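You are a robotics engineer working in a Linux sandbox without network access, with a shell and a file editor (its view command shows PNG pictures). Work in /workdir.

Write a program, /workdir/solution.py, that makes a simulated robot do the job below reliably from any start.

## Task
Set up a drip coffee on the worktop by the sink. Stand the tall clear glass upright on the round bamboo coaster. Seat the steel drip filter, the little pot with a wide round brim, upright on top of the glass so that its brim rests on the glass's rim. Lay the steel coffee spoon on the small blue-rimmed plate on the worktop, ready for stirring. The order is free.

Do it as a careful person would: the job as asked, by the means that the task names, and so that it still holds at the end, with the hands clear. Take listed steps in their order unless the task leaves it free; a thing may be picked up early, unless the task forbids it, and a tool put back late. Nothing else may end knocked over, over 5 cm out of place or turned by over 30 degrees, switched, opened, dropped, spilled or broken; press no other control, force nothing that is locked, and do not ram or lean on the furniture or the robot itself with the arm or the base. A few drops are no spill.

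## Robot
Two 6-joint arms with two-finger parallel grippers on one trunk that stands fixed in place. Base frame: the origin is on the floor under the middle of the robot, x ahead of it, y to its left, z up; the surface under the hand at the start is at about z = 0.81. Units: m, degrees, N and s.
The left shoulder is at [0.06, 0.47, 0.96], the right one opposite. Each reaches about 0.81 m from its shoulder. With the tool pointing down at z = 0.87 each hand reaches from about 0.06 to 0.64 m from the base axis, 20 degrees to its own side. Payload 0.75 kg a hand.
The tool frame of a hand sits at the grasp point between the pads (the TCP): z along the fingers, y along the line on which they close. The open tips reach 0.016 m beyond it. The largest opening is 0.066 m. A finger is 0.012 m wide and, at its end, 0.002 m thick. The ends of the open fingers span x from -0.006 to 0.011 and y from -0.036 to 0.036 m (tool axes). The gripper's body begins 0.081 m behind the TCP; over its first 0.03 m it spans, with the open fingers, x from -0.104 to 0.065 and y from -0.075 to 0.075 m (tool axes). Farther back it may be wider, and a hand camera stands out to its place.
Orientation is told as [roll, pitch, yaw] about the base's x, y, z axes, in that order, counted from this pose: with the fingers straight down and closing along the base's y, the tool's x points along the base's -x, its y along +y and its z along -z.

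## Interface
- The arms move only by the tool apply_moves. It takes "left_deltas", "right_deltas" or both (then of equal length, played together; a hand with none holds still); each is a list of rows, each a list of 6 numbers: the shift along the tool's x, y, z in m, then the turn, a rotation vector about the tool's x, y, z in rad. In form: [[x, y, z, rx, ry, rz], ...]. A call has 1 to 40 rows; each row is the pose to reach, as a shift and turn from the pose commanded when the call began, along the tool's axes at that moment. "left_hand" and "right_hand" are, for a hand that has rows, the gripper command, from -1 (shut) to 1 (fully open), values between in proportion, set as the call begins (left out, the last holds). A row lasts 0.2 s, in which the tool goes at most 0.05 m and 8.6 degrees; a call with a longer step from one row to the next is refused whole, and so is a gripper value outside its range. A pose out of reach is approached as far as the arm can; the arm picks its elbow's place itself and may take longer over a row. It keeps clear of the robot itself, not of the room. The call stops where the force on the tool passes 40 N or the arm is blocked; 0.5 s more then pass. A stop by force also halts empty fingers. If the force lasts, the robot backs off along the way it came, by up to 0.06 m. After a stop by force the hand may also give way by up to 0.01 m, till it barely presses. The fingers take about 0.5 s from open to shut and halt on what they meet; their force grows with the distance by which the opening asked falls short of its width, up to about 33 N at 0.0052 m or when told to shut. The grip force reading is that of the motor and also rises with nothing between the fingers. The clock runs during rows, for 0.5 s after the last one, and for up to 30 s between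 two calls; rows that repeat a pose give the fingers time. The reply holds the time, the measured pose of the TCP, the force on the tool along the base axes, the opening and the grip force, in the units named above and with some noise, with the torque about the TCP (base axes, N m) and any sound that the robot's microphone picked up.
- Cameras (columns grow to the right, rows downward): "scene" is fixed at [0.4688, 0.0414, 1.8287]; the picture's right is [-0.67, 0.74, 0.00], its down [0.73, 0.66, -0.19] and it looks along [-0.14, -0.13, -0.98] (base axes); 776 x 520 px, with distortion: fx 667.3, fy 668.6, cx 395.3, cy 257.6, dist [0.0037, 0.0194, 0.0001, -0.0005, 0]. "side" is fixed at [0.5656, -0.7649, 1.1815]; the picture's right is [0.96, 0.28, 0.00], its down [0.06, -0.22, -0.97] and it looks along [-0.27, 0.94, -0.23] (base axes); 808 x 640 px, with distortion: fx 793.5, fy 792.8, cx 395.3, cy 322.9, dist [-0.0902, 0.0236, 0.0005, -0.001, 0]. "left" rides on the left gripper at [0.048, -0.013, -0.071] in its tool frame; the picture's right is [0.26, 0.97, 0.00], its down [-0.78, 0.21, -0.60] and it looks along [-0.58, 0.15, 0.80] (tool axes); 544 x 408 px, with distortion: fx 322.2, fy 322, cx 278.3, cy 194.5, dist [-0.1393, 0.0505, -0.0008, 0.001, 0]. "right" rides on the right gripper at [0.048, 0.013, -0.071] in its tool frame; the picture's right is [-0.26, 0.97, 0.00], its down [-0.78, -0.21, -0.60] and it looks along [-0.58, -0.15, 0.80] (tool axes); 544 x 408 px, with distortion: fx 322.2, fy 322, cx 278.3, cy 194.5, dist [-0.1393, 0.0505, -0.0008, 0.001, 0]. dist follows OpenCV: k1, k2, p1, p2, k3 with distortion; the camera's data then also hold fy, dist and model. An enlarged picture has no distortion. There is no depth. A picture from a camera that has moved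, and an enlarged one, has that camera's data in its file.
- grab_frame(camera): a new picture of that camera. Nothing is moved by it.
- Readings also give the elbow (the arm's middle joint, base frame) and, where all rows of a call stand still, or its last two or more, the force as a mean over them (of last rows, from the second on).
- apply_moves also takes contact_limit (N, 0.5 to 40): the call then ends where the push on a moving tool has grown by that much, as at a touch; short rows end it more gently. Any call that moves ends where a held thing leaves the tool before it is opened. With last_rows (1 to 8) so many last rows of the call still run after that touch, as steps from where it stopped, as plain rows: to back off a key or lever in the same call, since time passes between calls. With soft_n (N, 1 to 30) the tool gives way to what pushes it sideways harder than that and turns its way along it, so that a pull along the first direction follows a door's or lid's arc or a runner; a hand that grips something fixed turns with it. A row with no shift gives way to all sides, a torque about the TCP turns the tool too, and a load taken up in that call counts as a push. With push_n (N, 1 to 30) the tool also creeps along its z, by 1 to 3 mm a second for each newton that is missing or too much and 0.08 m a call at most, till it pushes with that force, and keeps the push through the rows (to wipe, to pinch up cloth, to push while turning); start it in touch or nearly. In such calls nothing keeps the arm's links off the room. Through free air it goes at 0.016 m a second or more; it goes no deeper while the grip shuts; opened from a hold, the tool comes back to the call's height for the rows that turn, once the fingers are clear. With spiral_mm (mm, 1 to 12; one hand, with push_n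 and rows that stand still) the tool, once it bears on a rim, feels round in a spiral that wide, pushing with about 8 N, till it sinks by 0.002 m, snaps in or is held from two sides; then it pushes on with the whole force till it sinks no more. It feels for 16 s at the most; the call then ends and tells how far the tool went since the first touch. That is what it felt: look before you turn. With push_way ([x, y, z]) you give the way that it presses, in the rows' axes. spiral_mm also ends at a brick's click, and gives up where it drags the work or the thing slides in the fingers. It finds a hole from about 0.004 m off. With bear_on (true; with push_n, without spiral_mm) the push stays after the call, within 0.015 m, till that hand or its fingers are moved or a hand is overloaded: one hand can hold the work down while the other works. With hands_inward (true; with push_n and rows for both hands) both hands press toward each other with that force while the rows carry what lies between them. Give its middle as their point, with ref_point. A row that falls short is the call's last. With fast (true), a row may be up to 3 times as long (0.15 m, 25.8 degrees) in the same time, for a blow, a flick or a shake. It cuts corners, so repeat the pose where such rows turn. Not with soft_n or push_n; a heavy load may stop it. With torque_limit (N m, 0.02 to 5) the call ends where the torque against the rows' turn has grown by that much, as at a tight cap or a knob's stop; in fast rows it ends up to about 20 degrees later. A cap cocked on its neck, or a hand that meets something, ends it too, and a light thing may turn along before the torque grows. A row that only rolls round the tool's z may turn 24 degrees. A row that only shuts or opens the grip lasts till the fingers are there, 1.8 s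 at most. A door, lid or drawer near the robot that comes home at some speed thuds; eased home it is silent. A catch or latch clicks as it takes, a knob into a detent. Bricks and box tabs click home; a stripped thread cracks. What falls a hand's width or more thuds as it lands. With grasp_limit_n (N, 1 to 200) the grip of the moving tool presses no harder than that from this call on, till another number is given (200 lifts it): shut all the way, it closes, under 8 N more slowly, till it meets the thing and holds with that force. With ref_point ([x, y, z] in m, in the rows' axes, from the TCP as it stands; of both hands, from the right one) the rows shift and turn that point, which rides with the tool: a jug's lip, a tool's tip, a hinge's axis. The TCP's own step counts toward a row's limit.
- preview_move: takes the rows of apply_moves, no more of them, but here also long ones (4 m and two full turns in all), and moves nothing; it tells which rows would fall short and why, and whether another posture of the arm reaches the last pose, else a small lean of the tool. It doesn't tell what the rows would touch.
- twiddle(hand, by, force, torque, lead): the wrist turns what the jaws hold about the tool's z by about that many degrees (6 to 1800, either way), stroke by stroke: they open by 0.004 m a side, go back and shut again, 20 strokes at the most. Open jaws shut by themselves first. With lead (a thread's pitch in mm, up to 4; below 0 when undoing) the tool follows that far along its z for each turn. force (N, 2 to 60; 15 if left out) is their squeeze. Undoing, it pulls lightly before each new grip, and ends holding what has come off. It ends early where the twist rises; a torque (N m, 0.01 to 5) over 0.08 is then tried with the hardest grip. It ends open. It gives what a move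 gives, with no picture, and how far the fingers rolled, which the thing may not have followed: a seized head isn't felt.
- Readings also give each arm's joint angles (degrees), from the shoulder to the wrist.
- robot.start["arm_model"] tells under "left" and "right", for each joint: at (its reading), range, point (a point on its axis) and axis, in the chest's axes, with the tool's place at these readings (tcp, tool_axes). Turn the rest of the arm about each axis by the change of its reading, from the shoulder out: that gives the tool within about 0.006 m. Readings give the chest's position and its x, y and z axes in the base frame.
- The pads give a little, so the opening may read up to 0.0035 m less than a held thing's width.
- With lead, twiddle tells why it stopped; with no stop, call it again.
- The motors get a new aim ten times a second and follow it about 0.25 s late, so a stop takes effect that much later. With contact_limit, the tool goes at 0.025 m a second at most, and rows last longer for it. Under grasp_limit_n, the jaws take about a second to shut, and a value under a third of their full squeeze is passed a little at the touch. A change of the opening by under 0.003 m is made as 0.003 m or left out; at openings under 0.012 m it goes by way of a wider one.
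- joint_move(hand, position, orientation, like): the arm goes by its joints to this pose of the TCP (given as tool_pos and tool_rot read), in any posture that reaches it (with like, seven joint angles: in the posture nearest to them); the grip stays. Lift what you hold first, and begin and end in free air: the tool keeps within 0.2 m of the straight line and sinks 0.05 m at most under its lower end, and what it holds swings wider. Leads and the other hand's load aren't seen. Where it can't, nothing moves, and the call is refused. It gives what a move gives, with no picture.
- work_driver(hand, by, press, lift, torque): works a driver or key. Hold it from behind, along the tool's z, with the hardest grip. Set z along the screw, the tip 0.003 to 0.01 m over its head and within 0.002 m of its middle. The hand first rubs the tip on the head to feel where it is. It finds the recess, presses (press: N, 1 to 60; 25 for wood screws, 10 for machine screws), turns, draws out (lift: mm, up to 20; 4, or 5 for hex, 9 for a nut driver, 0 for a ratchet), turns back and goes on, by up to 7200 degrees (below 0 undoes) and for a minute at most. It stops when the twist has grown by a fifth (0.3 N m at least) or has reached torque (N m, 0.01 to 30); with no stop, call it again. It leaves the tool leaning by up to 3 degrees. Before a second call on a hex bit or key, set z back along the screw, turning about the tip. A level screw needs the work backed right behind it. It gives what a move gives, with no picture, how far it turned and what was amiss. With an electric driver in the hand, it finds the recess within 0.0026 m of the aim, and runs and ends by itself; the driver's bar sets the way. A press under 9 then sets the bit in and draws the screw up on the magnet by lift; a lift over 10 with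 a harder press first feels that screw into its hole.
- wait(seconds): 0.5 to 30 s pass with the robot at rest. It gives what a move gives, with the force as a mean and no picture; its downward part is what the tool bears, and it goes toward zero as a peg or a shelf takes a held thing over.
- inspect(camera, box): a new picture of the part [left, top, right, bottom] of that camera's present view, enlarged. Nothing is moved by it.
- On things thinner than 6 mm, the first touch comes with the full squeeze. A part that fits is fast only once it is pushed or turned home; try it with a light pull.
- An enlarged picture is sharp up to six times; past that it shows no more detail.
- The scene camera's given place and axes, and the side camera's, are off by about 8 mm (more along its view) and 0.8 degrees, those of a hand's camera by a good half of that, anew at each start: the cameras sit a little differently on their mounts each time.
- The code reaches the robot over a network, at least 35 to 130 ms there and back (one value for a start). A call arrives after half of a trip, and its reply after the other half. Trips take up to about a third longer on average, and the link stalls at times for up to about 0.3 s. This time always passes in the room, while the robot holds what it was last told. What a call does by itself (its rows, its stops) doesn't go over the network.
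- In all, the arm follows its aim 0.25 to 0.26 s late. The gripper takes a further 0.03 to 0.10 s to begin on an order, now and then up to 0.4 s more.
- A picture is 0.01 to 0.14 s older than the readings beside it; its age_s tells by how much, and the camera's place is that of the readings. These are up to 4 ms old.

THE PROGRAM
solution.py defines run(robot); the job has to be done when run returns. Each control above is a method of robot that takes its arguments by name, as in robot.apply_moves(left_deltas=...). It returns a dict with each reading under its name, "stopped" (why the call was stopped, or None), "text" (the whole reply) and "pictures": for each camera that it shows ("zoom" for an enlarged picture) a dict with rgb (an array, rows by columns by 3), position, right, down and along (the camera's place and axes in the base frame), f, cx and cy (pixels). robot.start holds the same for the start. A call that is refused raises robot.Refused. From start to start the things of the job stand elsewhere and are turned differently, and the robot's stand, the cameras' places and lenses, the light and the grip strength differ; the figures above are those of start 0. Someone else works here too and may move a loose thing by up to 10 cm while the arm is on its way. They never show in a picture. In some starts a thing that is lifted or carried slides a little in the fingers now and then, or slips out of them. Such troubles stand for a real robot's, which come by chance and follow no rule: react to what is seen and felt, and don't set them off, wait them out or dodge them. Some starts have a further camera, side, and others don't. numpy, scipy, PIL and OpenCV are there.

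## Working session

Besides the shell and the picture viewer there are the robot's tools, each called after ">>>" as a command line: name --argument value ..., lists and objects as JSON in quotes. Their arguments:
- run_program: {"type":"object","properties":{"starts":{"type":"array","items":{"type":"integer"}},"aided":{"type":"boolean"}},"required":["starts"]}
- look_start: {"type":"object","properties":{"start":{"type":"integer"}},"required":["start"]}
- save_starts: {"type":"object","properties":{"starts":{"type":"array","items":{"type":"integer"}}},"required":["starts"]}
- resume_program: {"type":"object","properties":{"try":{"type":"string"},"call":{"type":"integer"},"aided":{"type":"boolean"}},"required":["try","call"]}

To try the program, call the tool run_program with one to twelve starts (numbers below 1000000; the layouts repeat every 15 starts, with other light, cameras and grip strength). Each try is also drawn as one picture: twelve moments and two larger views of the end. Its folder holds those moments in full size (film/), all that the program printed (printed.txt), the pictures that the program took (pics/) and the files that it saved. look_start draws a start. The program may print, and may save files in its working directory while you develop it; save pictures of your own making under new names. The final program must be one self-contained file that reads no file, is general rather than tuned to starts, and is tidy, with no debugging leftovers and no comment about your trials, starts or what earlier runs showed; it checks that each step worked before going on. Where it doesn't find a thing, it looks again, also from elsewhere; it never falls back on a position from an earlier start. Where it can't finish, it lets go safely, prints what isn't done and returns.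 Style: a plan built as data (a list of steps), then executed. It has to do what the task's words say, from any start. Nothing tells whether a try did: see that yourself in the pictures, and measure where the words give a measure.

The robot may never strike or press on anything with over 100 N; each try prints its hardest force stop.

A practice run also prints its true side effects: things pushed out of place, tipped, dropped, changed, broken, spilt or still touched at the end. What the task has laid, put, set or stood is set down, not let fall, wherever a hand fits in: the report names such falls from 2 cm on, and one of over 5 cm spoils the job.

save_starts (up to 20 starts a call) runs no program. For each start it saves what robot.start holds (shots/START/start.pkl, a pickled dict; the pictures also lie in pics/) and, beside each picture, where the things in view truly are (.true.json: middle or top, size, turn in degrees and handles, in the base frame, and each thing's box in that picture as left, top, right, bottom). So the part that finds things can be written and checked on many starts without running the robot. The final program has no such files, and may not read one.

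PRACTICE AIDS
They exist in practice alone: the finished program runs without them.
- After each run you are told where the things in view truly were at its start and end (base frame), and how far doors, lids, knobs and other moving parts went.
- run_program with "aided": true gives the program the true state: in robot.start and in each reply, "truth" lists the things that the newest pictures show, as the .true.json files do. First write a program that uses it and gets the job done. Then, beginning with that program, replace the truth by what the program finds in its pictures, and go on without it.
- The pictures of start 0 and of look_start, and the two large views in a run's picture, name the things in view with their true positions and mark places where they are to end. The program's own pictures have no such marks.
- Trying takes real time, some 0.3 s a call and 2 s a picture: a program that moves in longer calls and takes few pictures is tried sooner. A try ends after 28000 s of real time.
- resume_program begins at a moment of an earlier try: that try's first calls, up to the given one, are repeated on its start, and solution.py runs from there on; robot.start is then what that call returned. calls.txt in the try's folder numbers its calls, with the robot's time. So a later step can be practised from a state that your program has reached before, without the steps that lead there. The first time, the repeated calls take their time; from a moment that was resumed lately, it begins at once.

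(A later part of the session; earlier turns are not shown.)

```bash
cd /workdir && cat src/final.sh && sh src/final.sh && python3 -m py_compile solution.py && wc -l solution.py && awk 'length>120' solution.py | wc -l && grep -n "note(\|truth\|open(\|pickle\|imwrite" solution.py; cat solution.py | sed -n 1,520p
```

```text
#!/bin/sh
cd /workdir/src; cat p1_vision.py p2_arm.py p3_job.py | grep -v '^ *note(' > ../solution.py; cp ../solution.py ../dev/final.py
1193 solution.py
0
508:    """One arm: its kinematics, its friction, and how its readings differ from the truth."""
"""Set up a drip coffee: glass on the coaster, spoon on the plate, filter on the glass.

The scene camera finds the things and maps the grain of the worktop. The hand cameras
find their own true pose on that map, and the pose of what the fingers hold, so that the
errors of the arm's readings drop out. All poses are 4 x 4 matrices; units are m and rad.
"""
import copy
import itertools
from collections import Counter, defaultdict, namedtuple
from contextlib import suppress

import cv2
import numpy as np
from scipy.optimize import least_squares
from scipy.spatial.transform import Rotation

Step = namedtuple("Step", "thing onto")
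PLAN = [Step("glass", "coaster"), Step("spoon", "plate"), Step("filter", "glass")]

TOP = 0.81
AREA = np.array([[0.22, -0.45], [0.78, 0.55]])
DEG = np.pi / 180


class Setback(Exception):
    """A step did not go as planned and has to begin anew."""


# ---------------------------------------------------------------- geometry

def frame(position=(0, 0, 0), turn=(0, 0, 0)):
    """Pose(s) from position(s) and rotation vector(s)."""
    position, turn = np.broadcast_arrays(np.asarray(position, float), np.asarray(turn, float))
    pose = np.zeros(position.shape[:-1] + (4, 4))
    pose[..., :3, :3] = Rotation.from_rotvec(turn.reshape(-1, 3).copy()).as_matrix().reshape(turn.shape + (3,))
    pose[..., :3, 3] = position
    pose[..., 3, 3] = 1
    return pose


def apply(pose, points):
    return points @ np.swapaxes(pose[..., :3, :3], -1, -2) + pose[..., None, :3, 3]


def turn_of(pose):
    return Rotation.from_matrix(pose[:3, :3]).as_rotvec()


def yaw_of(pose):
    return np.arctan2(pose[1, 0], pose[0, 0])


def lean_of(pose):
    return np.arccos(np.clip(pose[2, 2], -1, 1))


def gap(a, b):
    """Horizontal distance of two poses."""
    return np.linalg.norm(a[:2, 3] - b[:2, 3])


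def facing(eye, aim):
    """The pose of a hand camera at `eye` that looks at `aim`."""
    along = (aim - eye) / np.linalg.norm(aim - eye)
    right = np.array([-along[1], along[0], 0]) / np.hypot(*along[:2])
    pose = frame(eye)
    pose[:3, :3] = np.column_stack([right, np.cross(along, right), along])
    return pose


def circle(radius, z, count=48):
    angle = np.linspace(0, 2 * np.pi, count, endpoint=False)
    return np.c_[radius * np.cos(angle), radius * np.sin(angle), np.full(count, z)]


def ring(radius, z, count=48):
    """Points of a level circle, each with its tangent."""
    points = circle(radius, z, count)
    return np.c_[points, -points[:, 1] / radius, points[:, 0] / radius, np.zeros(count)]


def line(a, b, count):
    """Points of a straight edge, each with its tangent."""
    a, b = np.array(a, float), np.array(b, float)
    return np.c_[np.linspace(a, b, count), np.tile((b - a) / np.linalg.norm(b - a), (count, 1))]


# ---------------------------------------------------------------- shapes

class Round:
    """A turned thing, with its origin in the middle of its foot."""

    def __init__(self, radius, height, rings, wall=None):
        self.radius, self.height, self.rings, self.wall = radius, height, rings, wall

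    def wall_radius(self, z):
        (r0, z0), (r1, z1) = self.wall
        return r0 + (r1 - r0) * (z - z0) / (z1 - z0)

    def outline(self, eye):
        """The edges that a camera at `eye` sees, as points with tangents."""
        edges = np.vstack([ring(*r) for r in self.rings])
        if self.wall is None:
            return edges
        (r0, z0), (r1, z1) = self.wall
        edges = edges[(edges[:, 2] > z1 - 0.002) | ~self.hides(eye, edges[:, :3])]
        side = self.wall_radius(eye[2]) / max(np.hypot(*eye[:2]), 1e-6)
        if side < 0.9:
            for angle in np.arctan2(eye[1], eye[0]) + np.array([-1, 1]) * np.arccos(side):
                way = np.array([np.cos(angle), np.sin(angle)])
                edges = np.vstack([edges, line([*r0 * way, z0], [*r1 * way, z1], 28)[2:-1]])
        return edges

    def hides(self, eye, points):
        """Which points lie behind the wall, seen from `eye`."""
        z = np.linspace(self.wall[0][1], self.wall[1][1], 16)
        share = (z - points[:, 2:]) / (eye[2] - points[:, 2:])
        crossing = points[:, None, :2] + share[..., None] * (eye[:2] - points[:, None, :2])
        return ((np.linalg.norm(crossing, axis=2) < self.wall_radius(z)) & (share > 0)).any(1)


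class Pinched:
    """A turned thing held by its wall, as the hand's camera sees it: the fingers hide half of its rim."""

    def __init__(self, shape):
        self.shape = shape

    def outline(self, eye):
        edges = self.shape.outline(eye)
        return edges[(edges[:, 0] < 0.004) | (edges[:, 2] < self.shape.height - 0.002)]


class Spoon:
    """An arched flat handle and an oval bowl; the origin lies under the middle, x runs to the bowl."""

    radius, height = 0.075, 0.01
    handle = np.array([[-0.075, 0.0035, 0.002], [-0.053, 0.0044, 0.006],
                       [0.028, 0.0023, 0.010], [0.044, 0.0022, 0.006]])

    def outline(self, eye):
        bowl = ring(1.0, 0.0, 20) * [0.015, 0.011, 1, 1, 0.73, 1] + [0.06, 0, 0.0055, 0, 0, 0]
        edges = [bowl, line(self.handle[0] * [1, -0.5, 1], self.handle[0] * [1, 0.5, 1], 4)]
        for side in ([1, 1, 1], [1, -1, 1]):
            for a, b, count in zip(self.handle, self.handle[1:], (5, 14, 4)):
                edges.append(line(a * side, b * side, count))
        return np.vstack(edges)


class Fingers:
    """The two wedge-shaped fingers in the tool frame, at a given opening."""

    tip = np.array([0.003, 0, 0.016])
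    NEAR, FAR = 11.7 * DEG, 19.4 * DEG

    def __init__(self, opening):
        self.half = opening / 2

    def corners(self, back, side):
        """Corners of a finger's cross-section `back` behind its tip."""
        inner, outer = self.half + 0.093 * back, self.half + 0.002 + 0.417 * back
        near, far = 0.008 + np.tan(self.NEAR) * back, -0.0017 - np.tan(self.FAR) * back
        return np.array([[x, side * y, 0.016 - back] for x in (near, far) for y in (outer, inner)])

    def outline(self, eye):
        edges = []
        for side in (-1, 1):
            tip, root = self.corners(0, side), self.corners(0.028, side)
            edges += [line(tip[0], root[0], 14), line(tip[3], root[3], 14), line(tip[1], tip[3], 8)]
        return np.vstack(edges)


SHAPES = {
    "plate": Round(0.08, 0.023, [(0.0797, 0.022), (0.0775, 0.022), (0.074, 0.021)]),
    "coaster": Round(0.047, 0.006, [(0.0467, 0.005), (0.044, 0.006), (0.0417, 0.006), (0.025, 0.006)]),
    "filter": Round(0.046, 0.066, [(0.0338, 0.066), (0.0318, 0.066), (0.0457, 0.006)],
                    wall=[(0.030, 0.006), (0.0338, 0.066)]),
    "glass": Round(0.0375, 0.115, [(0.0373, 0.1145), (0.0362, 0.115), (0.035, 0.1145), (0.027, 0.0)],
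                   wall=[(0.027, 0.0), (0.0375, 0.115)]),
    "spoon": Spoon(),
}
SEAT = {"glass": 0.006, "filter": 0.111, "spoon": 0.02}


# ---------------------------------------------------------------- pictures

def is_wood(rgb):
    r, g, b = np.moveaxis(rgb, -1, 0)
    return (r > 1.15 * g) & (r > 1.2 * b) & (r > 40) & (g - b < 0.6 * (r - b) + 4)


def is_pale(rgb):
    return (rgb.min(-1) > 0.7 * rgb.max(-1)) & (rgb.max(-1) > 90)


def is_yellow(rgb):
    r, g, b = np.moveaxis(rgb, -1, 0)
    return (r > 100) & (g > 0.65 * r) & (g < 1.05 * r) & (g - b > 0.12 * r)


class View:
    """A picture with the pose of its camera: as the robot told it, and as far as it is truly known."""

    def __init__(self, picture):
        self.rgb = picture["rgb"].astype(np.float32)
        u, _, v = np.linalg.svd(np.array([picture["right"], picture["down"], picture["along"]], float).T)
        self.pose = frame(picture["position"])
        self.pose[:3, :3] = u @ v
        self.told = self.pose
        self.focal = np.array([picture["f"], picture.get("fy", picture["f"])], float)
        self.centre = np.array([picture["cx"], picture["cy"]], float)
        self.dist = np.array(picture.get("dist", np.zeros(5)), float)
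        self.clear = np.ones(self.rgb.shape[:2], np.float32)
        self.edge_maps = {}

    def placed(self, pose):
        view = copy.copy(self)
        view.pose = pose
        return view

    def project(self, points):
        local = (points - self.pose[:3, 3]) @ self.pose[:3, :3]
        depth = np.maximum(local[..., 2], np.hypot(local[..., 0], local[..., 1]) / 3 + 1e-6)
        x, y = local[..., 0] / depth, local[..., 1] / depth
        k1, k2, p1, p2, k3 = self.dist
        r2 = x * x + y * y
        gain = 1 + r2 * (k1 + r2 * (k2 + r2 * k3))
        bent = [x * gain + 2 * p1 * x * y + p2 * (r2 + 2 * x * x), y * gain + 2 * p2 * x * y + p1 * (r2 + 2 * y * y)]
        return np.stack(bent, -1) * self.focal + self.centre

    def sample(self, image, points):
        """Values of an image at a 2-D array of points in space; zero outside of it."""
        return cv2.remap(image, self.project(points).astype(np.float32), None, cv2.INTER_LINEAR)

    def cover(self, points, margin=7):
        """Leave out the part of the picture that these points span."""
        hull = cv2.convexHull(np.round(self.project(points)).astype(np.int32))
        self.clear, self.edge_maps = self.clear.copy(), {}
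        cv2.fillConvexPoly(self.clear, hull, 0)
        cv2.polylines(self.clear, [hull], True, 0, margin)

    def uncovered(self):
        view = copy.copy(self)
        view.clear, view.edge_maps = np.ones_like(self.clear), {}
        return view

    def contour(self, name, pose):
        return apply(pose, SHAPES[name].outline(self.eye(pose))[:, :3])

    def without(self, things):
        """The view with some things left out."""
        view = copy.copy(self)
        for name, pose in things.items():
            view.cover(self.contour(name, pose))
        return view

    def edges(self, blur):
        """Per pixel, the direction of the edge (as a doubled angle) times its distinctness."""
        if blur not in self.edge_maps:
            if blur:
                self.edge_maps[blur] = cv2.GaussianBlur(self.edges(0), (0, 0), blur)
            else:
                smooth = cv2.GaussianBlur(self.rgb, (0, 0), 0.8)
                gx, gy = cv2.Sobel(smooth, -1, 1, 0) / 8, cv2.Sobel(smooth, -1, 0, 1) / 8
                power = (gx * gx + gy * gy).sum(2) + 1e-6
                weight = self.clear / (power + 12 * np.sqrt(power))
                self.edge_maps[0] = np.dstack([(gx * gx - gy * gy).sum(2) * weight, (2 * gx * gy).sum(2) * weight])
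        return self.edge_maps[blur]

    def eye(self, pose):
        """The camera's place in the frame of a thing."""
        return (np.linalg.inv(pose) @ self.pose)[:3, 3]

    def agreement(self, edges, poses, blur=0):
        """How well the edges match the picture (-1 to 1) at each of some poses of like direction."""
        points = apply(poses[0], edges[:, :3])
        along = self.project(points + 1e-4 * edges[:, 3:] @ poses[0, :3, :3].T) - self.project(points)
        angle = 2 * np.arctan2(along[:, 1], along[:, 0])
        across = -np.c_[np.cos(angle), np.sin(angle)]
        parts = np.array_split(poses, len(poses) // 8000 + 1)
        return np.concatenate([(self.sample(self.edges(blur), apply(part, edges[:, :3])) * across).sum(2).mean(1)
                               for part in parts])

    def fit(self, shape, pose, spread, pivot=(0, 0, 0), draws=400):
        """The pose near `pose` at which the shape's edges match best, and how well they do.

        `spread` is how far to search: along, then about, the thing's axes at `pivot`.
        Of poses that match alike, the nearer one wins.
        """
        random = np.random.default_rng(0)
        base, back = pose @ frame(pivot), frame(-np.asarray(pivot, float))
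        mean, cover = np.zeros(6), np.diag(np.square(spread))
        for _ in range(14):
            steps = np.vstack([mean, random.multivariate_normal(mean, cover, draws, method="eigh")])
            poses = base @ frame(steps[:, :3], steps[:, 3:]) @ back
            edges = shape.outline(self.eye(poses[0]))
            scatter = np.median(self.project(apply(poses[:40], edges[::5, :3])).std(0))
            blur = max(b for b in (0, 1, 2, 4, 8) if b <= scatter / 2.5)
            doubt = 0.003 * np.square(steps / (np.array(spread) + 1e-6)).sum(1)
            best = steps[np.argsort(doubt - self.agreement(edges, poses, blur))[:draws // 16]]
            cover = 0.8 * np.cov(best.T) + 0.2 * cover
            mean = best.mean(0)
        pose = base @ frame(mean[:3], mean[3:]) @ back
        in_sight = self.sample(self.clear, apply(pose, edges[:, :3])[None]).mean()
        return pose, self.agreement(edges, pose[None])[0] / max(in_sight, 0.4)

    def fit_standing(self, name, pose, reach):
        """As `fit`, for a thing that stands level at a known height."""
        return self.fit(SHAPES[name], pose, [reach, reach, 0, 0, 0, 12 * reach if name == "spoon" else 0], draws=240)

    def colours(self, pose, radius, z):
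        return self.sample(self.rgb, apply(pose, circle(radius, z))[None])[0]


def grid(cell, z=TOP):
    """Points over the working area, rows along x and columns along y."""
    x, y = np.meshgrid(*(np.arange(low, high - 1e-9, cell) for low, high in AREA.T), indexing="ij")
    return np.dstack([x, y, np.full_like(x, z)])


def likeness(view, name, pose):
    """How well the colours at a pose suit the thing, from 0 to 1."""
    raised = pose[2, 3] > TOP + 0.003
    if name == "coaster":
        return is_yellow(view.colours(pose, 0.038, 0.006)).mean()
    if name == "plate":
        band, inside = view.colours(pose, 0.0757, 0.0215), view.colours(pose, 0.064, 0.015)
        blueness = np.diff(band[:, [0, 2]]) - np.diff(inside[:, [0, 2]])
        return is_pale(inside).mean() * (blueness > 8).mean()
    if name == "filter":
        brim, inside = view.colours(pose, 0.041, 0.006), view.colours(pose, 0.02, 0.066)
        return min(1, 2 * is_pale(brim).mean()) * min(1, 4 * (inside.max(1) < 150).mean())
    if name == "glass" and raised:
        wall = view.colours(pose, 0.031, 0.06)
        return min(1, 4 * ((wall.max(1) < 140) & ~is_yellow(wall) & ~is_wood(wall)).mean())
    if name == "glass":
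        inside, outside = (view.colours(pose, radius, 0.115) for radius in (0.031, 0.043))
        dim = (inside.max(1) < 140) & (inside[:, 1] < inside[:, 0] + 15)
        return min(1, 1.5 * (dim & (inside[:, 0] < outside[:, 0])).mean())
    if raised:
        return 1
    along = np.linspace([-0.07, 0, 0.005], [0.07, 0, 0.008], 30)
    steel, left, right = (view.sample(view.rgb, apply(pose, along + [0, y, 0])[None])[0] for y in (0, 0.016, -0.016))
    tint = [(c[:, 1] + 5) / (c[:, 0] + 5) for c in (steel, left, right)]
    return (tint[0] > np.minimum(tint[1], tint[2]) + 0.08).mean()


def candidates(view, name, places, blur=1, count=8):
    """Rough poses of a thing at some of the given places, the likeliest first."""
    shape, found = SHAPES[name], []
    yaws = np.arange(0, 360, 4) * DEG if name == "spoon" else [0.0]
    edges = shape.outline(None)[::2] if name == "spoon" else ring(*shape.rings[0], 32)
    for yaw in yaws:
        poses = np.tile(frame(turn=(0, 0, yaw)), (len(places) + 1, 1, 1))
        poses[:, :3, 3] = np.vstack([places.mean(0), places])
        scores = view.agreement(edges, poses, blur)
        found += [(scores[i], poses[i]) for i in np.argsort(-scores)[:max(3, 600 // len(yaws))]]
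    kept = []
    for _, pose in sorted(found, key=lambda item: -item[0]):
        if len(kept) < count and all(gap(pose, other) > 0.012 or pose[:3, 0] @ other[:3, 0] < 0.9 for other in kept):
            kept.append(pose)
    return kept


def find(view, name):
    """The best pose of a thing anywhere on the worktop, with a measure of confidence."""
    places = grid(0.003).reshape(-1, 3)
    if name == "spoon":
        flat = view.sample(view.rgb, grid(0.001, TOP + 0.006))
        tint = np.minimum((flat[..., 1] + 5) / (flat[..., 0] + 5), 1)
        ridge = cv2.morphologyEx(cv2.GaussianBlur(tint, (0, 0), 1.2), cv2.MORPH_TOPHAT, np.ones((13, 13)))
        places = grid(0.002).reshape(-1, 3)[np.argsort(-ridge[::2, ::2].ravel())[:900]]
    fits = [view.fit_standing(name, rough, 0.003) for rough in candidates(view, name, places)]
    return max(((pose, score * likeness(view, name, pose)) for pose, score in fits), key=lambda fit: fit[1])


def find_near(view, name, pose, reach):
    """The best pose of a thing on another, within reach of a pose, with a measure of confidence.

    The coaster's rings look much like the rim of the glass, so for the glass the given pose is favoured.
    """
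    steps = np.arange(-reach, reach, 0.002)
    places = pose[:3, 3] + [[x, y, 0] for x, y in itertools.product(steps, steps)]
    fits = [view.fit_standing(name, rough, 0.002) for rough in [pose, *candidates(view, name, places, 2, 5)]]
    fits = [(found, score * likeness(view, name, found)) for found, score in fits]
    return max(fits, key=lambda fit: fit[1] * (2 if name == "glass" and gap(fit[0], pose) < 0.007 else 1))


class Grain:
    """A map of the worktop's wood grain, on which a hand camera finds its own pose."""

    CELL, PATCH, ALIKE = 0.001, 14, 0.12

    def __init__(self):
        self.points = grid(self.CELL)
        self.map = np.zeros(self.points.shape[:2], np.float32)

    def pattern(self, view):
        """The view's fine grain, laid flat, and where it shows wood."""
        flat = view.sample(view.rgb, self.points)
        wood = is_wood(cv2.GaussianBlur(flat, (0, 0), 1)) & (view.sample(view.clear, self.points) > 0.99)
        wood = cv2.erode(wood.astype(np.float32), np.ones((5, 5)))

        def smooth(image, across, along):
            weight = cv2.GaussianBlur(wood, (0, 0), sigmaX=across, sigmaY=along) + 1e-4
            return cv2.GaussianBlur(image * wood, (0, 0), sigmaX=across, sigmaY=along) / weight

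        grey = flat @ np.array([0.5, 0.4, 0.1], np.float32)
        detail = smooth(grey, 0.8, 0.8) - smooth(grey, 3, 3)
        detail -= 0.8 * smooth(detail, 0.3, 5)
        return np.clip(detail / np.sqrt(smooth(detail * detail, 6, 6) + 0.05), -2, 2) * wood, wood

    def learn(self, view):
        pattern, wood = self.pattern(view)
        self.map = np.where(wood > 0, pattern, self.map)

    def matches(self, view, search):
        """Points where patches of the view seem to lie, and where the map has them."""
        pattern, wood = self.pattern(view)
        half, (rows, columns) = self.PATCH, pattern.shape
        pairs = []
        for i, j in itertools.product(range(half, rows - half, half), range(half, columns - half, half)):
            window = np.s_[i - half:i + half + 1, j - half:j + half + 1]
            if wood[window].mean() < 0.7:
                continue
            top, left = max(0, i - half - search), max(0, j - half - search)
            region = self.map[top:i + half + search + 1, left:j + half + search + 1]
            match = cv2.matchTemplate(region, pattern[window], cv2.TM_CCORR)
            _, peak, _, (b, a) = cv2.minMaxLoc(match)
            inside = 0 < a < match.shape[0] - 1 and 0 < b < match.shape[1] - 1
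            if inside and peak > 0.25 * np.square(pattern[window]).sum():
                flanks = match[a - 1:a + 2, b], match[a, b - 1:b + 2]
                fine = self.CELL * np.r_[[(p - r) / (2 * (p - 2 * q + r) - 1e-9) for p, q, r in flanks], 0]
                pairs.append([self.points[i, j], self.points[top + a + half, left + b + half] + fine])
        return np.array(pairs).reshape(-1, 2, 3)

    def correlation(self, view):
        pattern, wood = self.pattern(view)
        both = (wood > 0) & (self.map != 0)
        return pattern[both] @ self.map[both] / (np.linalg.norm(pattern[both]) * np.linalg.norm(self.map[both]) + 1e-9)

    def register(self, view, step, leeway):
        """The view at the pose that most of its patches agree on, sought from a step off its present one, or None."""
        expected, view = view.pose, view.placed(view.pose @ frame(step[:3], step[3:]))
        for search, tolerance in ((55, 0.008), (6, 0.004)):
            pairs = self.matches(view, search)
            if len(pairs) < 15:
                return None
            seen, mapped = apply(np.linalg.inv(view.pose), pairs[:, 0]), pairs[:, 1].copy()
            rays = seen[:, :2] / seen[:, 2:]
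            found, _, _, agreeing = cv2.solvePnPRansac(mapped, rays, np.eye(3), None, iterationsCount=1500,
                                                       reprojectionError=tolerance, flags=cv2.SOLVEPNP_AP3P)
            if not found or len(agreeing) < 12:
                return None
            rays, mapped = rays[agreeing[:, 0]], mapped[agreeing[:, 0]]

            def misfit(step):
                local = apply(np.linalg.inv(expected @ frame(step[:3], step[3:])), mapped)
                misses = (local[:, :2] / local[:, 2:] - rays).ravel()
                return np.r_[misses / (1 + (misses / 0.002) ** 2) ** 0.25, 0.005 * step / leeway]

            step = least_squares(misfit, step, x_scale=0.01).x
            view = view.placed(expected @ frame(step[:3], step[3:]))
        return view if len(agreeing) > 200 or np.linalg.norm(step / leeway) < 4 else None

    def locate(self, view, leeway):
        """The view at its true pose, or None where the wood that it shows gives no likely one.

        `leeway` is how far off, along and about its axes, the view's present pose may well be.
        """
        turns = itertools.product((-1, 1), repeat=3) if leeway[3] > 2 * DEG else ()
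        for turn in [(0, 0, 0), *turns]:
            found = self.register(view, leeway * np.r_[0, 0, 0, turn], leeway)
            if found is not None and self.correlation(found) > self.ALIKE:
                return found
        return None


# ---------------------------------------------------------------- arms

DOWN = frame(turn=(0, np.pi, 0))
WIDE = 0.066
SAFE_HEIGHT = 1.04


def about(axis, angles):
    return frame(turn=np.multiply.outer(angles, np.eye(3)["xyz".index(axis)]))


def lifted(pose, height):
    return frame((0, 0, height)) @ pose


def backed(tool, distance):
    return tool @ frame((0, 0, -distance))


def between(a, b, spacing=0.015):
    """Poses along the straight way from a to b, without a."""
    shift, turn = b[:3, 3] - a[:3, 3], turn_of(b @ np.linalg.inv(a))
    count = int(max(np.linalg.norm(shift) / spacing, np.linalg.norm(turn) / 0.1)) + 1
    share = np.arange(1, count + 1)[:, None] / count
    poses = frame(turn=share * turn) @ a
    poses[:, :3, 3] = a[:3, 3] + share * shift
    return list(poses)


class Arm:
    """One arm: its kinematics, its friction, and how its readings differ from the truth."""

    def __init__(self, robot, side):
        self.robot, self.side = robot, side
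        self.take_readings(robot.start)
        model = robot.start["arm_model"][side]
        shoulder, elbow, wrist = np.array(model["point"])[[1, 3, 5]]
        self.shoulder = shoulder + robot.start["chest position"]
        self.upper, self.fore = np.linalg.norm(elbow - shoulder), np.linalg.norm(wrist - elbow)
        self.hand = np.linalg.norm(np.array(model["tcp"]) - wrist)
        self.outward = np.sign(shoulder[1])
        self.shift, self.twist, self.located_at = np.zeros(3), frame(), frame()
        self.way, self.offset, self.stiction = np.zeros(6), np.zeros(6), np.zeros(6)
```

```bash
cd /workdir && sed -n 520,860p solution.py
```

```text
        self.way, self.offset, self.stiction = np.zeros(6), np.zeros(6), np.zeros(6)
        self.command = self.command_for(self.joints(self.reading))
        self.mount = self.told_mount = np.linalg.inv(self.reading) @ View(robot.start["pictures"][side]).told
        self.mounted = False
        self.home = frame((0.29, 0.54 * self.outward, 1.09)) @ DOWN
        self.lookouts = [frame((x, 0.2 * self.outward, 1.15), (0, 0, -inward * self.outward)) @ DOWN
                         for x, inward in ((0.25, 0.4), (0.3, 1.2))]

    def take_readings(self, reply):
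        turn = Rotation.from_euler("xyz", reply[self.side + "_tool_rot"], degrees=True).as_rotvec()
        self.reading = frame(reply[self.side + "_tool_pos"], turn) @ DOWN
        self.opening = reply[self.side + "_opening"]

    def tool(self):
        """Where the tool truly is."""
        pose = self.twist @ self.reading
        pose[:3, 3] = self.reading[:3, 3] + self.shift
        return pose

    def as_read(self, poses):
        readings = self.twist.T @ poses
        readings[..., :3, 3] = poses[..., :3, 3] - self.shift
        return readings

    def wrist(self, poses):
        return poses[..., :3, 3] - self.hand * poses[..., :3, 2] - self.shoulder

    def slack(self, poses):
        """How much farther than to these true poses the arm could stretch."""
        return self.upper + self.fore - 0.005 - np.linalg.norm(self.wrist(self.as_read(poses)), axis=-1)

    def joints(self, poses, slack=0.0):
        """Joint angles for poses as read; what leaves less slack is drawn in level toward the shoulder."""
        x, y, z = np.moveaxis(self.wrist(poses), -1, 0)
        longest = self.upper + self.fore - 0.005 - slack
        out = np.minimum(np.hypot(x, y), np.sqrt(np.maximum(longest ** 2 - z * z, 0)))
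        elbow = np.arccos(np.clip((out * out + z * z - self.upper ** 2 - self.fore ** 2)
                                  / (2 * self.upper * self.fore), -1, 1))
        pitch = np.arctan2(out, z) - np.arctan2(self.fore * np.sin(elbow), self.upper + self.fore * np.cos(elbow))
        swing = np.arctan2(y, x)
        rest = np.swapaxes(about("z", swing) @ about("y", pitch + elbow), -1, -2) @ poses
        return np.stack([swing, pitch, elbow, np.arctan2(rest[..., 1, 2], rest[..., 0, 2]),
                         np.arccos(np.clip(rest[..., 2, 2], -1, 1)), np.arctan2(rest[..., 2, 1], -rest[..., 2, 0])], -1)

    def pose_at(self, joints):
        pose, lengths = frame(self.shoulder), (0, self.upper, self.fore, 0, 0, self.hand)
        for axis, angle, length in zip("zyyzyz", np.moveaxis(joints, -1, 0), lengths):
            pose = pose @ about(axis, angle) @ frame((0, 0, length))
        return pose

    def skeleton(self, poses):
        """Points along the arm from the tool to the elbow."""
        swing, pitch = np.moveaxis(self.joints(poses)[..., :2], -1, 0)
        elbow = self.shoulder + self.upper * (about("z", swing) @ about("y", pitch))[..., :3, 2]
        tool, wrist = poses[..., :3, 3], self.shoulder + self.wrist(poses)
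        return np.stack([tool, (tool + wrist) / 2, wrist, (wrist + elbow) / 2, elbow], -2)

    def strain(self, poses):
        """A cost that grows toward the ends of the arm's reach and of its joints' ranges.

        Near full stretch the joints' friction reads as a large force, which would stop the arm.
        """
        slack, joints = self.slack(poses), self.joints(self.as_read(poses)) / DEG
        cost = (np.maximum(0.075 - slack, 0) / 0.025) ** 2 + (np.maximum(slack - 0.36, 0) / 0.04) ** 2
        cost += 0.4 * (joints[..., 3] / 60) ** 2 + 0.3 * (joints[..., 5] / 90) ** 2
        free = (slack > 0) & (np.abs(joints[..., 3]) < 100) & (np.abs(joints[..., 5]) < 160)
        return np.where(free & (joints[..., 4] > 15) & (joints[..., 4] < 120), cost, np.inf)

    def command_for(self, joints):
        """The pose to command so that the joints, against their sag and friction, come to these angles."""
        lever = self.upper * np.sin(joints[1]) + self.fore * np.sin(joints[1] + joints[2])
        sag = np.array([0, 3.5 * lever - 0.3, 0.35, 0, 0.15, 0]) * DEG + self.offset
        friction = np.array([0.16, 1.4 * lever + 0.35, 0.5, 0.12, 0.2, 0.14]) * DEG + self.stiction
        return self.pose_at(joints - sag + self.way * friction)

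    def send(self, commands, **options):
        """Play commanded poses as rows; a stop ends the step."""
        for first in range(0, len(commands), 40):
            part = commands[first:first + 40]
            steps = np.linalg.inv(self.command) @ np.array(part)
            rows = [[*map(float, step[:3, 3]), *map(float, turn_of(step))] for step in steps]
            reply = self.robot.apply_moves(**{self.side + "_deltas": rows}, **options)
            self.take_readings(reply)
            self.command = part[-1]
            if reply["stopped"]:
                self.way, self.offset, self.command = np.zeros(6), np.zeros(6), self.reading
                raise Setback(f"the {self.side} arm {reply['stopped']}")

    def glide(self, poses, pace=0.03, touching=False, opening=None):
        """Go through true poses, leading each joint by its friction; `pace` is the length of a row."""
        knots = self.joints(np.array([self.reading, *self.as_read(np.array(poses))]))
        fine = np.vstack([knots[:1]] + [np.linspace(a, b, 9)[1:] for a, b in zip(knots, knots[1:])])
        shifts = np.linalg.norm(np.diff(self.pose_at(fine)[:, :3, 3], axis=0), axis=1)
        effort = np.cumsum(np.r_[0, np.maximum(shifts, 0.25 * np.abs(np.diff(fine, axis=0)).max(1))]) / pace
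        count = int(1.3 * effort[-1]) + 1
        share = np.arange(1, count + 1) / count
        eased = share - 0.7 * np.sin(2 * np.pi * share) / (2 * np.pi)
        path = np.column_stack([np.interp(eased * effort[-1], effort, column) for column in fine.T])
        commands, reached, former_way = [self.command], knots[0], self.way
        for joints in path:
            moving = np.abs(joints - reached) > 0.06 * DEG
            self.way, reached = np.where(moving, np.sign(joints - reached), self.way), np.where(moving, joints, reached)
            commands += between(commands[-1], self.command_for(reached), 0.048)
        options = {} if opening is None else {self.side + "_hand": 2 * opening / WIDE - 1}
        self.send(commands[1:] + commands[-1:], **options)
        if not touching:
            self.learn(self.joints(self.reading) - reached, former_way, np.ptp(knots, axis=0).max() < 10 * DEG)

    def learn(self, error, former_way, near):
        """Put a joint's error down to its sag or, where it turned back on a short way, half to its friction."""
        turned_back = near * (self.way * former_way < 0)
        self.offset += 0.8 * error * (1 - turned_back / 2)
        self.stiction = np.clip(self.stiction - 0.4 * error * turned_back * self.way, -0.4 * DEG, 0.6 * DEG)

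    def go_straight(self, pose, pace=0.015, touching=False):
        self.glide(between(self.tool(), pose), pace, touching)

    def miss(self, pose):
        return np.linalg.norm(self.tool()[:3, 3] - pose[:3, 3])

    def settle(self, pose, tolerance=0.001):
        """Close in on a true pose in free air."""
        for _ in range(4):
            if self.miss(pose) < tolerance and np.linalg.norm(turn_of(self.tool() @ np.linalg.inv(pose))) < 1.2 * DEG:
                break
            self.go_straight(pose)

    def grip(self, opening):
        self.send([self.command] * 5, **{self.side + "_hand": 2 * opening / WIDE - 1})

    def overhead(self, pose):
        """The pose at a safe height over another, as near as the arm reaches."""
        high = lifted(pose, max(0, SAFE_HEIGHT - pose[2, 3]))
        return self.pose_at(self.joints(high, min(0.045, self.slack(pose))))

    def travel(self, pose, opening=WIDE):
        """Go to a pose with the empty hand, by way of a safe height."""
        self.glide([self.overhead(self.tool()), self.overhead(pose), pose], opening=opening)

    def fit_mount(self, view):
        """Find how the camera sits on the hand from where it sees the fingers."""
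        view, fingers = view.placed(self.mount), Fingers(self.opening)
        rough = [view.fit(fingers, frame(depth * self.mount[:3, 2]), [0.004, 0.004, 0.003, 0, 0, 0], draws=1200)[0]
                 for depth in np.linspace(-0.014, 0.014, 5)]
        pose, score = max((view.fit(fingers, pose, [0.0007, 0.0007, 0.0015, 0, 0, 0.008]) for pose in rough),
                          key=lambda fit: fit[1])
        if score > 0.5:
            self.mount, self.mounted = np.linalg.inv(pose) @ self.mount, True

    def hide_fingers(self, view):
        for side in (-1, 1):
            corners = np.vstack([Fingers(self.opening).corners(back, side) for back in np.linspace(0, 0.07, 8)])
            view.cover(apply(self.tool(), corners))

    def look(self, grain):
        """A picture of the hand's camera; where it shows the wood, the hand's true pose is updated."""
        view = View(self.robot.grab_frame(camera=self.side)["pictures"][self.side])
        self.reading = view.told @ np.linalg.inv(self.told_mount)
        if not self.mounted:
            self.fit_mount(view)
        view = view.placed(self.tool() @ self.mount)
        self.hide_fingers(view)
        since = np.linalg.inv(self.located_at) @ self.reading
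        moved = min(np.linalg.norm(since[:3, 3]) + 0.1 * np.linalg.norm(turn_of(since)), 0.7)
        located = grain.locate(view, np.repeat([0.001 + 0.025 * moved, (0.3 + 6 * moved) * DEG], 3))
        if located is None:
            return view
        tool = located.pose @ np.linalg.inv(self.mount)
        self.shift, self.located_at = tool[:3, 3] - self.reading[:3, 3], self.reading
        self.twist = frame(turn=turn_of(tool @ np.linalg.inv(self.reading)))
        return located


# ---------------------------------------------------------------- choosing a grasp

BITE = {"glass": 0.04, "filter": 0.042, "spoon": 0.012}
JAWS = {"glass": 0.034, "filter": 0.034, "spoon": 0.024}
ROLL = {"glass": 4.5 * DEG, "filter": -3 * DEG}
CLEARANCE, RESERVE = 0.018, 0.009
TILTS = np.arange(0, 56, 5) * DEG
YAWS = np.arange(-180, 180, 10) * DEG
Grasp = namedtuple("Grasp", "arm hold pick place")


def holds(name, arm):
    """Ways to hold a thing, as tool poses in its frame, each with a cost.

    The glass and the filter are wider than the jaws. They are pinched by their wall, on the side
    from which the hand's camera sees them whole, and so deep that the flat fingers still fit its curve.
    """
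    shape, to_tool = SHAPES[name], DOWN @ frame(-Fingers.tip)
    for tilt in TILTS:
        if name == "spoon":
            for x, yaw in itertools.product((0.005, -0.012, -0.03), (0, np.pi)):
                tip = frame((x, 0, 0.0015 + 0.005 * np.sin(tilt)), (0, 0, yaw))
                yield tip @ about("y", -tilt) @ to_tool, (tilt / 0.6) ** 2 + 25 * abs(x - 0.005)
        else:
            behind, ahead = np.tan(Fingers.NEAR + tilt), max(np.tan(Fingers.FAR - tilt), 0)
            depth = min(BITE[name] * np.cos(tilt), 0.8 * shape.wall_radius(shape.height) / (behind + ahead))
            z = shape.height - depth
            tip = frame((depth * (behind - ahead) / 4, -arm.outward * (shape.wall_radius(z) - 0.001), z))
            yield tip @ about("x", arm.outward * ROLL[name]) @ about("y", -tilt) @ to_tool, (tilt / 0.4) ** 2


def hand_points():
    """Points on the underside of the hand, in the tool frame."""
    fingers = [Fingers(0.03).corners(back, side) for back in (0.02, 0.04, 0.06, 0.08) for side in (-1, 1)]
    body = itertools.product((-0.03, 0, 0.03), np.linspace(-0.075, 0.075, 7), (-0.081,))
    cameras = itertools.product((-0.104, -0.08, -0.055, 0.048, 0.065), (-0.03, 0, 0.03), (-0.081,))
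    return np.vstack([*fingers, list(body), list(cameras)])


class Relief:
    """How high things stand on the worktop, to keep the hand and its load clear of them."""

    CELL, LOW, TALL, BACK = 0.005, 0.042, 0.25, 0.65

    def __init__(self, view, things):
        self.points, view = grid(self.CELL), view.without(things)
        flat, seen = view.sample(view.rgb, self.points), view.sample(view.clear, self.points) > 0.5
        self.wood, x = seen & is_wood(flat), self.points[..., 0]
        self.edge = x[np.argmax(self.wood.mean(1) > 0.25), 0]
        clutter = seen & ~self.wood & (x > self.edge + 0.01)
        height = np.where(x > self.BACK, clutter * self.TALL, (clutter & ~is_pale(flat)) * self.LOW)
        self.clutter = cv2.morphologyEx(height.astype(np.float32), cv2.MORPH_OPEN, np.ones((3, 3))) + TOP
        self.height = self.clutter

    def furnish(self, things, but):
        """Put the things of the job into the relief, but for the one that is to be moved."""
        self.height = self.clutter.copy()
        for name, pose in things.items():
            if name != but:
                under = np.linalg.norm(self.points[..., :2] - pose[:2, 3], axis=2) < SHAPES[name].radius
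                self.height[under] = np.maximum(self.height[under], pose[2, 3] + SHAPES[name].height)

    def at(self, image, points):
        cells = np.round((points[..., :2] - AREA[0]) / self.CELL).astype(int)
        return image[np.clip(cells[..., 0], 0, image.shape[0] - 1), np.clip(cells[..., 1], 0, image.shape[1] - 1)]

    def highest(self, points, margin):
        """The highest top within `margin` of each point."""
        size = 2 * int(round(margin / self.CELL)) + 1
        return self.at(cv2.dilate(self.height, cv2.getStructuringElement(cv2.MORPH_ELLIPSE, (size, size))), points)

    def is_free(self, pose, radius):
        """Whether a thing could stand on the bare worktop under a pose."""
        return self.highest(pose[:3, 3], radius + 0.015) < TOP + 0.002 and pose[0, 3] > self.edge + radius

    def crowding(self, tools):
        """A cost for tool poses that bring the hand near to things."""
        points = apply(tools, hand_points())
        near, close = ((self.highest(points, margin) + margin / 2 - points[..., 2]).max(-1) for margin in (0.03, 0.01))
        return 1.5 * (near > 0) + 12 * (close > 0) + 20 * np.maximum(close, 0)

    def blindness(self, cameras):
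        """A cost for camera poses that would see little of the wood."""
        rays = np.array([[x, y, 1] for x in np.linspace(-0.7, 0.7, 7) for y in np.linspace(-0.55, 0.1, 5)])
        eyes = cameras[..., None, :3, 3]
        rays = apply(cameras, rays) - eyes
        hits = eyes + rays * (eyes[..., 2:] - TOP) / np.maximum(-rays[..., 2:], 0.01)
        useful = self.at(self.wood, hits) & (np.linalg.norm(hits - eyes, axis=-1) < 0.5)
        useful &= ((hits[..., :2] > AREA[0]) & (hits[..., :2] < AREA[1])).all(-1)
        return 6 * np.maximum(0.45 - useful.mean(-1), 0)


def staleness(tools, tried):
    """A cost for tool poses that are much like those of attempts that failed."""
    return sum(1.5 * (np.linalg.norm((tools - tool) * [1, 1, 1, 10], axis=(1, 2)) < 0.5) for tool in tried)


def best_turn(arm, hold, poses, relief, tried=()):
    """Of some poses of a held thing, the one that suits the arm best, and its cost."""
    tools = poses @ hold
    raised = lifted(tools, 0.025)
    cost = arm.strain(raised) + relief.crowding(tools) + relief.blindness(raised @ arm.mount) + staleness(tools, tried)
    return poses[np.argmin(cost)], cost.min()


def turned(pose):
    return frame(pose[:3, 3]) @ about("z", YAWS)


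def choose_grasp(arms, name, pose, goal, relief, tried):
    """The arm and hold that serve both where the thing is and where it is to go."""
    options = []
    for arm in arms:
        for hold, cost in holds(name, arm):
            pick, pick_cost = best_turn(arm, hold, pose[None] if name == "spoon" else turned(pose), relief, tried)
            place, place_cost = best_turn(arm, hold, turned(goal), relief)
            options.append((cost + pick_cost + place_cost, Grasp(arm, hold, pick, place)))
    cost, grasp = min(options, key=lambda option: option[0])
    if not np.isfinite(cost):
        raise Setback(f"no arm reaches both the {name} and its place")
    return grasp


def choose_route(arm, name, hold, start, end, relief):
    """Poses of a carried thing from above `start` to above `end`: low, and round things rather than over them."""
    shape = SHAPES[name]
    foot = line((-0.075, 0, 0), (0.075, 0, 0), 9)[:, :3] if name == "spoon" else circle(shape.radius, 0, 12)
    points = np.vstack([foot, foot / 2, apply(hold, hand_points())])
    a, b, share = start[:3, 3] * [1, 1, 0], end[:3, 3] * [1, 1, 0], np.linspace(0, 1, 31)[:, None]
    swerves = np.array([[x, y, 0] for x, y in itertools.product(np.linspace(-0.12, 0.12, 9), repeat=2)])
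    tracks = a + share * (b - a) + 4 * share * (1 - share) * swerves[:, None]
    walked = np.cumsum(np.linalg.norm(np.diff(tracks, axis=1, prepend=tracks[:, :1]), axis=2), axis=1)
    turn, options = yaw_of(np.linalg.inv(start) @ end), []
    for turn in (turn, turn - 2 * np.pi * np.sign(turn)):
        poses = frame(tracks, (yaw_of(start) + share * turn) * [0, 0, 1])
        swept = apply(poses, points)
        tops = relief.highest(swept, 0.015)
        needed = (tops + RESERVE * (tops > TOP + 0.002) * (name != "spoon") - swept[..., 2]).max(-1)
        needed[:, [0, -1]] = np.maximum(needed[:, [0, -1]], [start[2, 3] - CLEARANCE, end[2, 3]])
        poses[..., 2, 3] = (needed[:, None] - 2 * np.abs(walked[:, None] - walked[..., None])).max(-1) + CLEARANCE
        risk = 60 * (poses[..., 2, 3] - TOP) + 10 * (tracks[..., 0] < relief.edge + 0.04)
        cost = np.minimum(arm.strain(poses @ hold), 50).max(1) + 10 * (1 + risk).mean(1) * walked[:, -1] + abs(turn)
        options.append((cost.min(), poses[np.argmin(cost)]))
    return min(options, key=lambda option: option[0])[1]


def choose_post(arm, aim, busy, relief, tried):
    """A tool pose from which the idle hand's camera sees `aim` from the side, clear of the busy arm's points."""
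    cameras = []
    for distance, bearing in itertools.product(np.arange(0.28, 0.56, 0.04), np.arange(50, 141, 10) * DEG * arm.outward):
        height = max(aim[2] + 0.62 * distance, 1.12)
        cameras.append(facing(np.r_[aim[:2] + distance * np.array([np.cos(bearing), np.sin(bearing)]), height], aim))
    cameras = np.array(cameras)
    tools, eyes = cameras @ np.linalg.inv(arm.mount), cameras[:, :3, 3]
    apart = np.linalg.norm(arm.skeleton(tools)[:, :, None] - busy.reshape(-1, 3), axis=-1).min((1, 2))
    sights = aim + np.linspace(0.25, 0.7, 8)[:, None] * (eyes - aim)[:, None]
    blocked = (relief.highest(sights, 0.03) > sights[..., 2] - 0.02).any(1)
    cost = arm.strain(tools) + relief.blindness(cameras) + 8 * np.linalg.norm(eyes - aim, axis=1) + 2 * blocked
    cost += (np.maximum(0.28 - apart, 0) / 0.03) ** 2 + 20 * (eyes[:, 0] > relief.BACK - 0.08)
    return tools[np.argmin(cost + staleness(tools, tried))]


# ---------------------------------------------------------------- the job

Load = namedtuple("Load", "name arm origin")


class Job:
```

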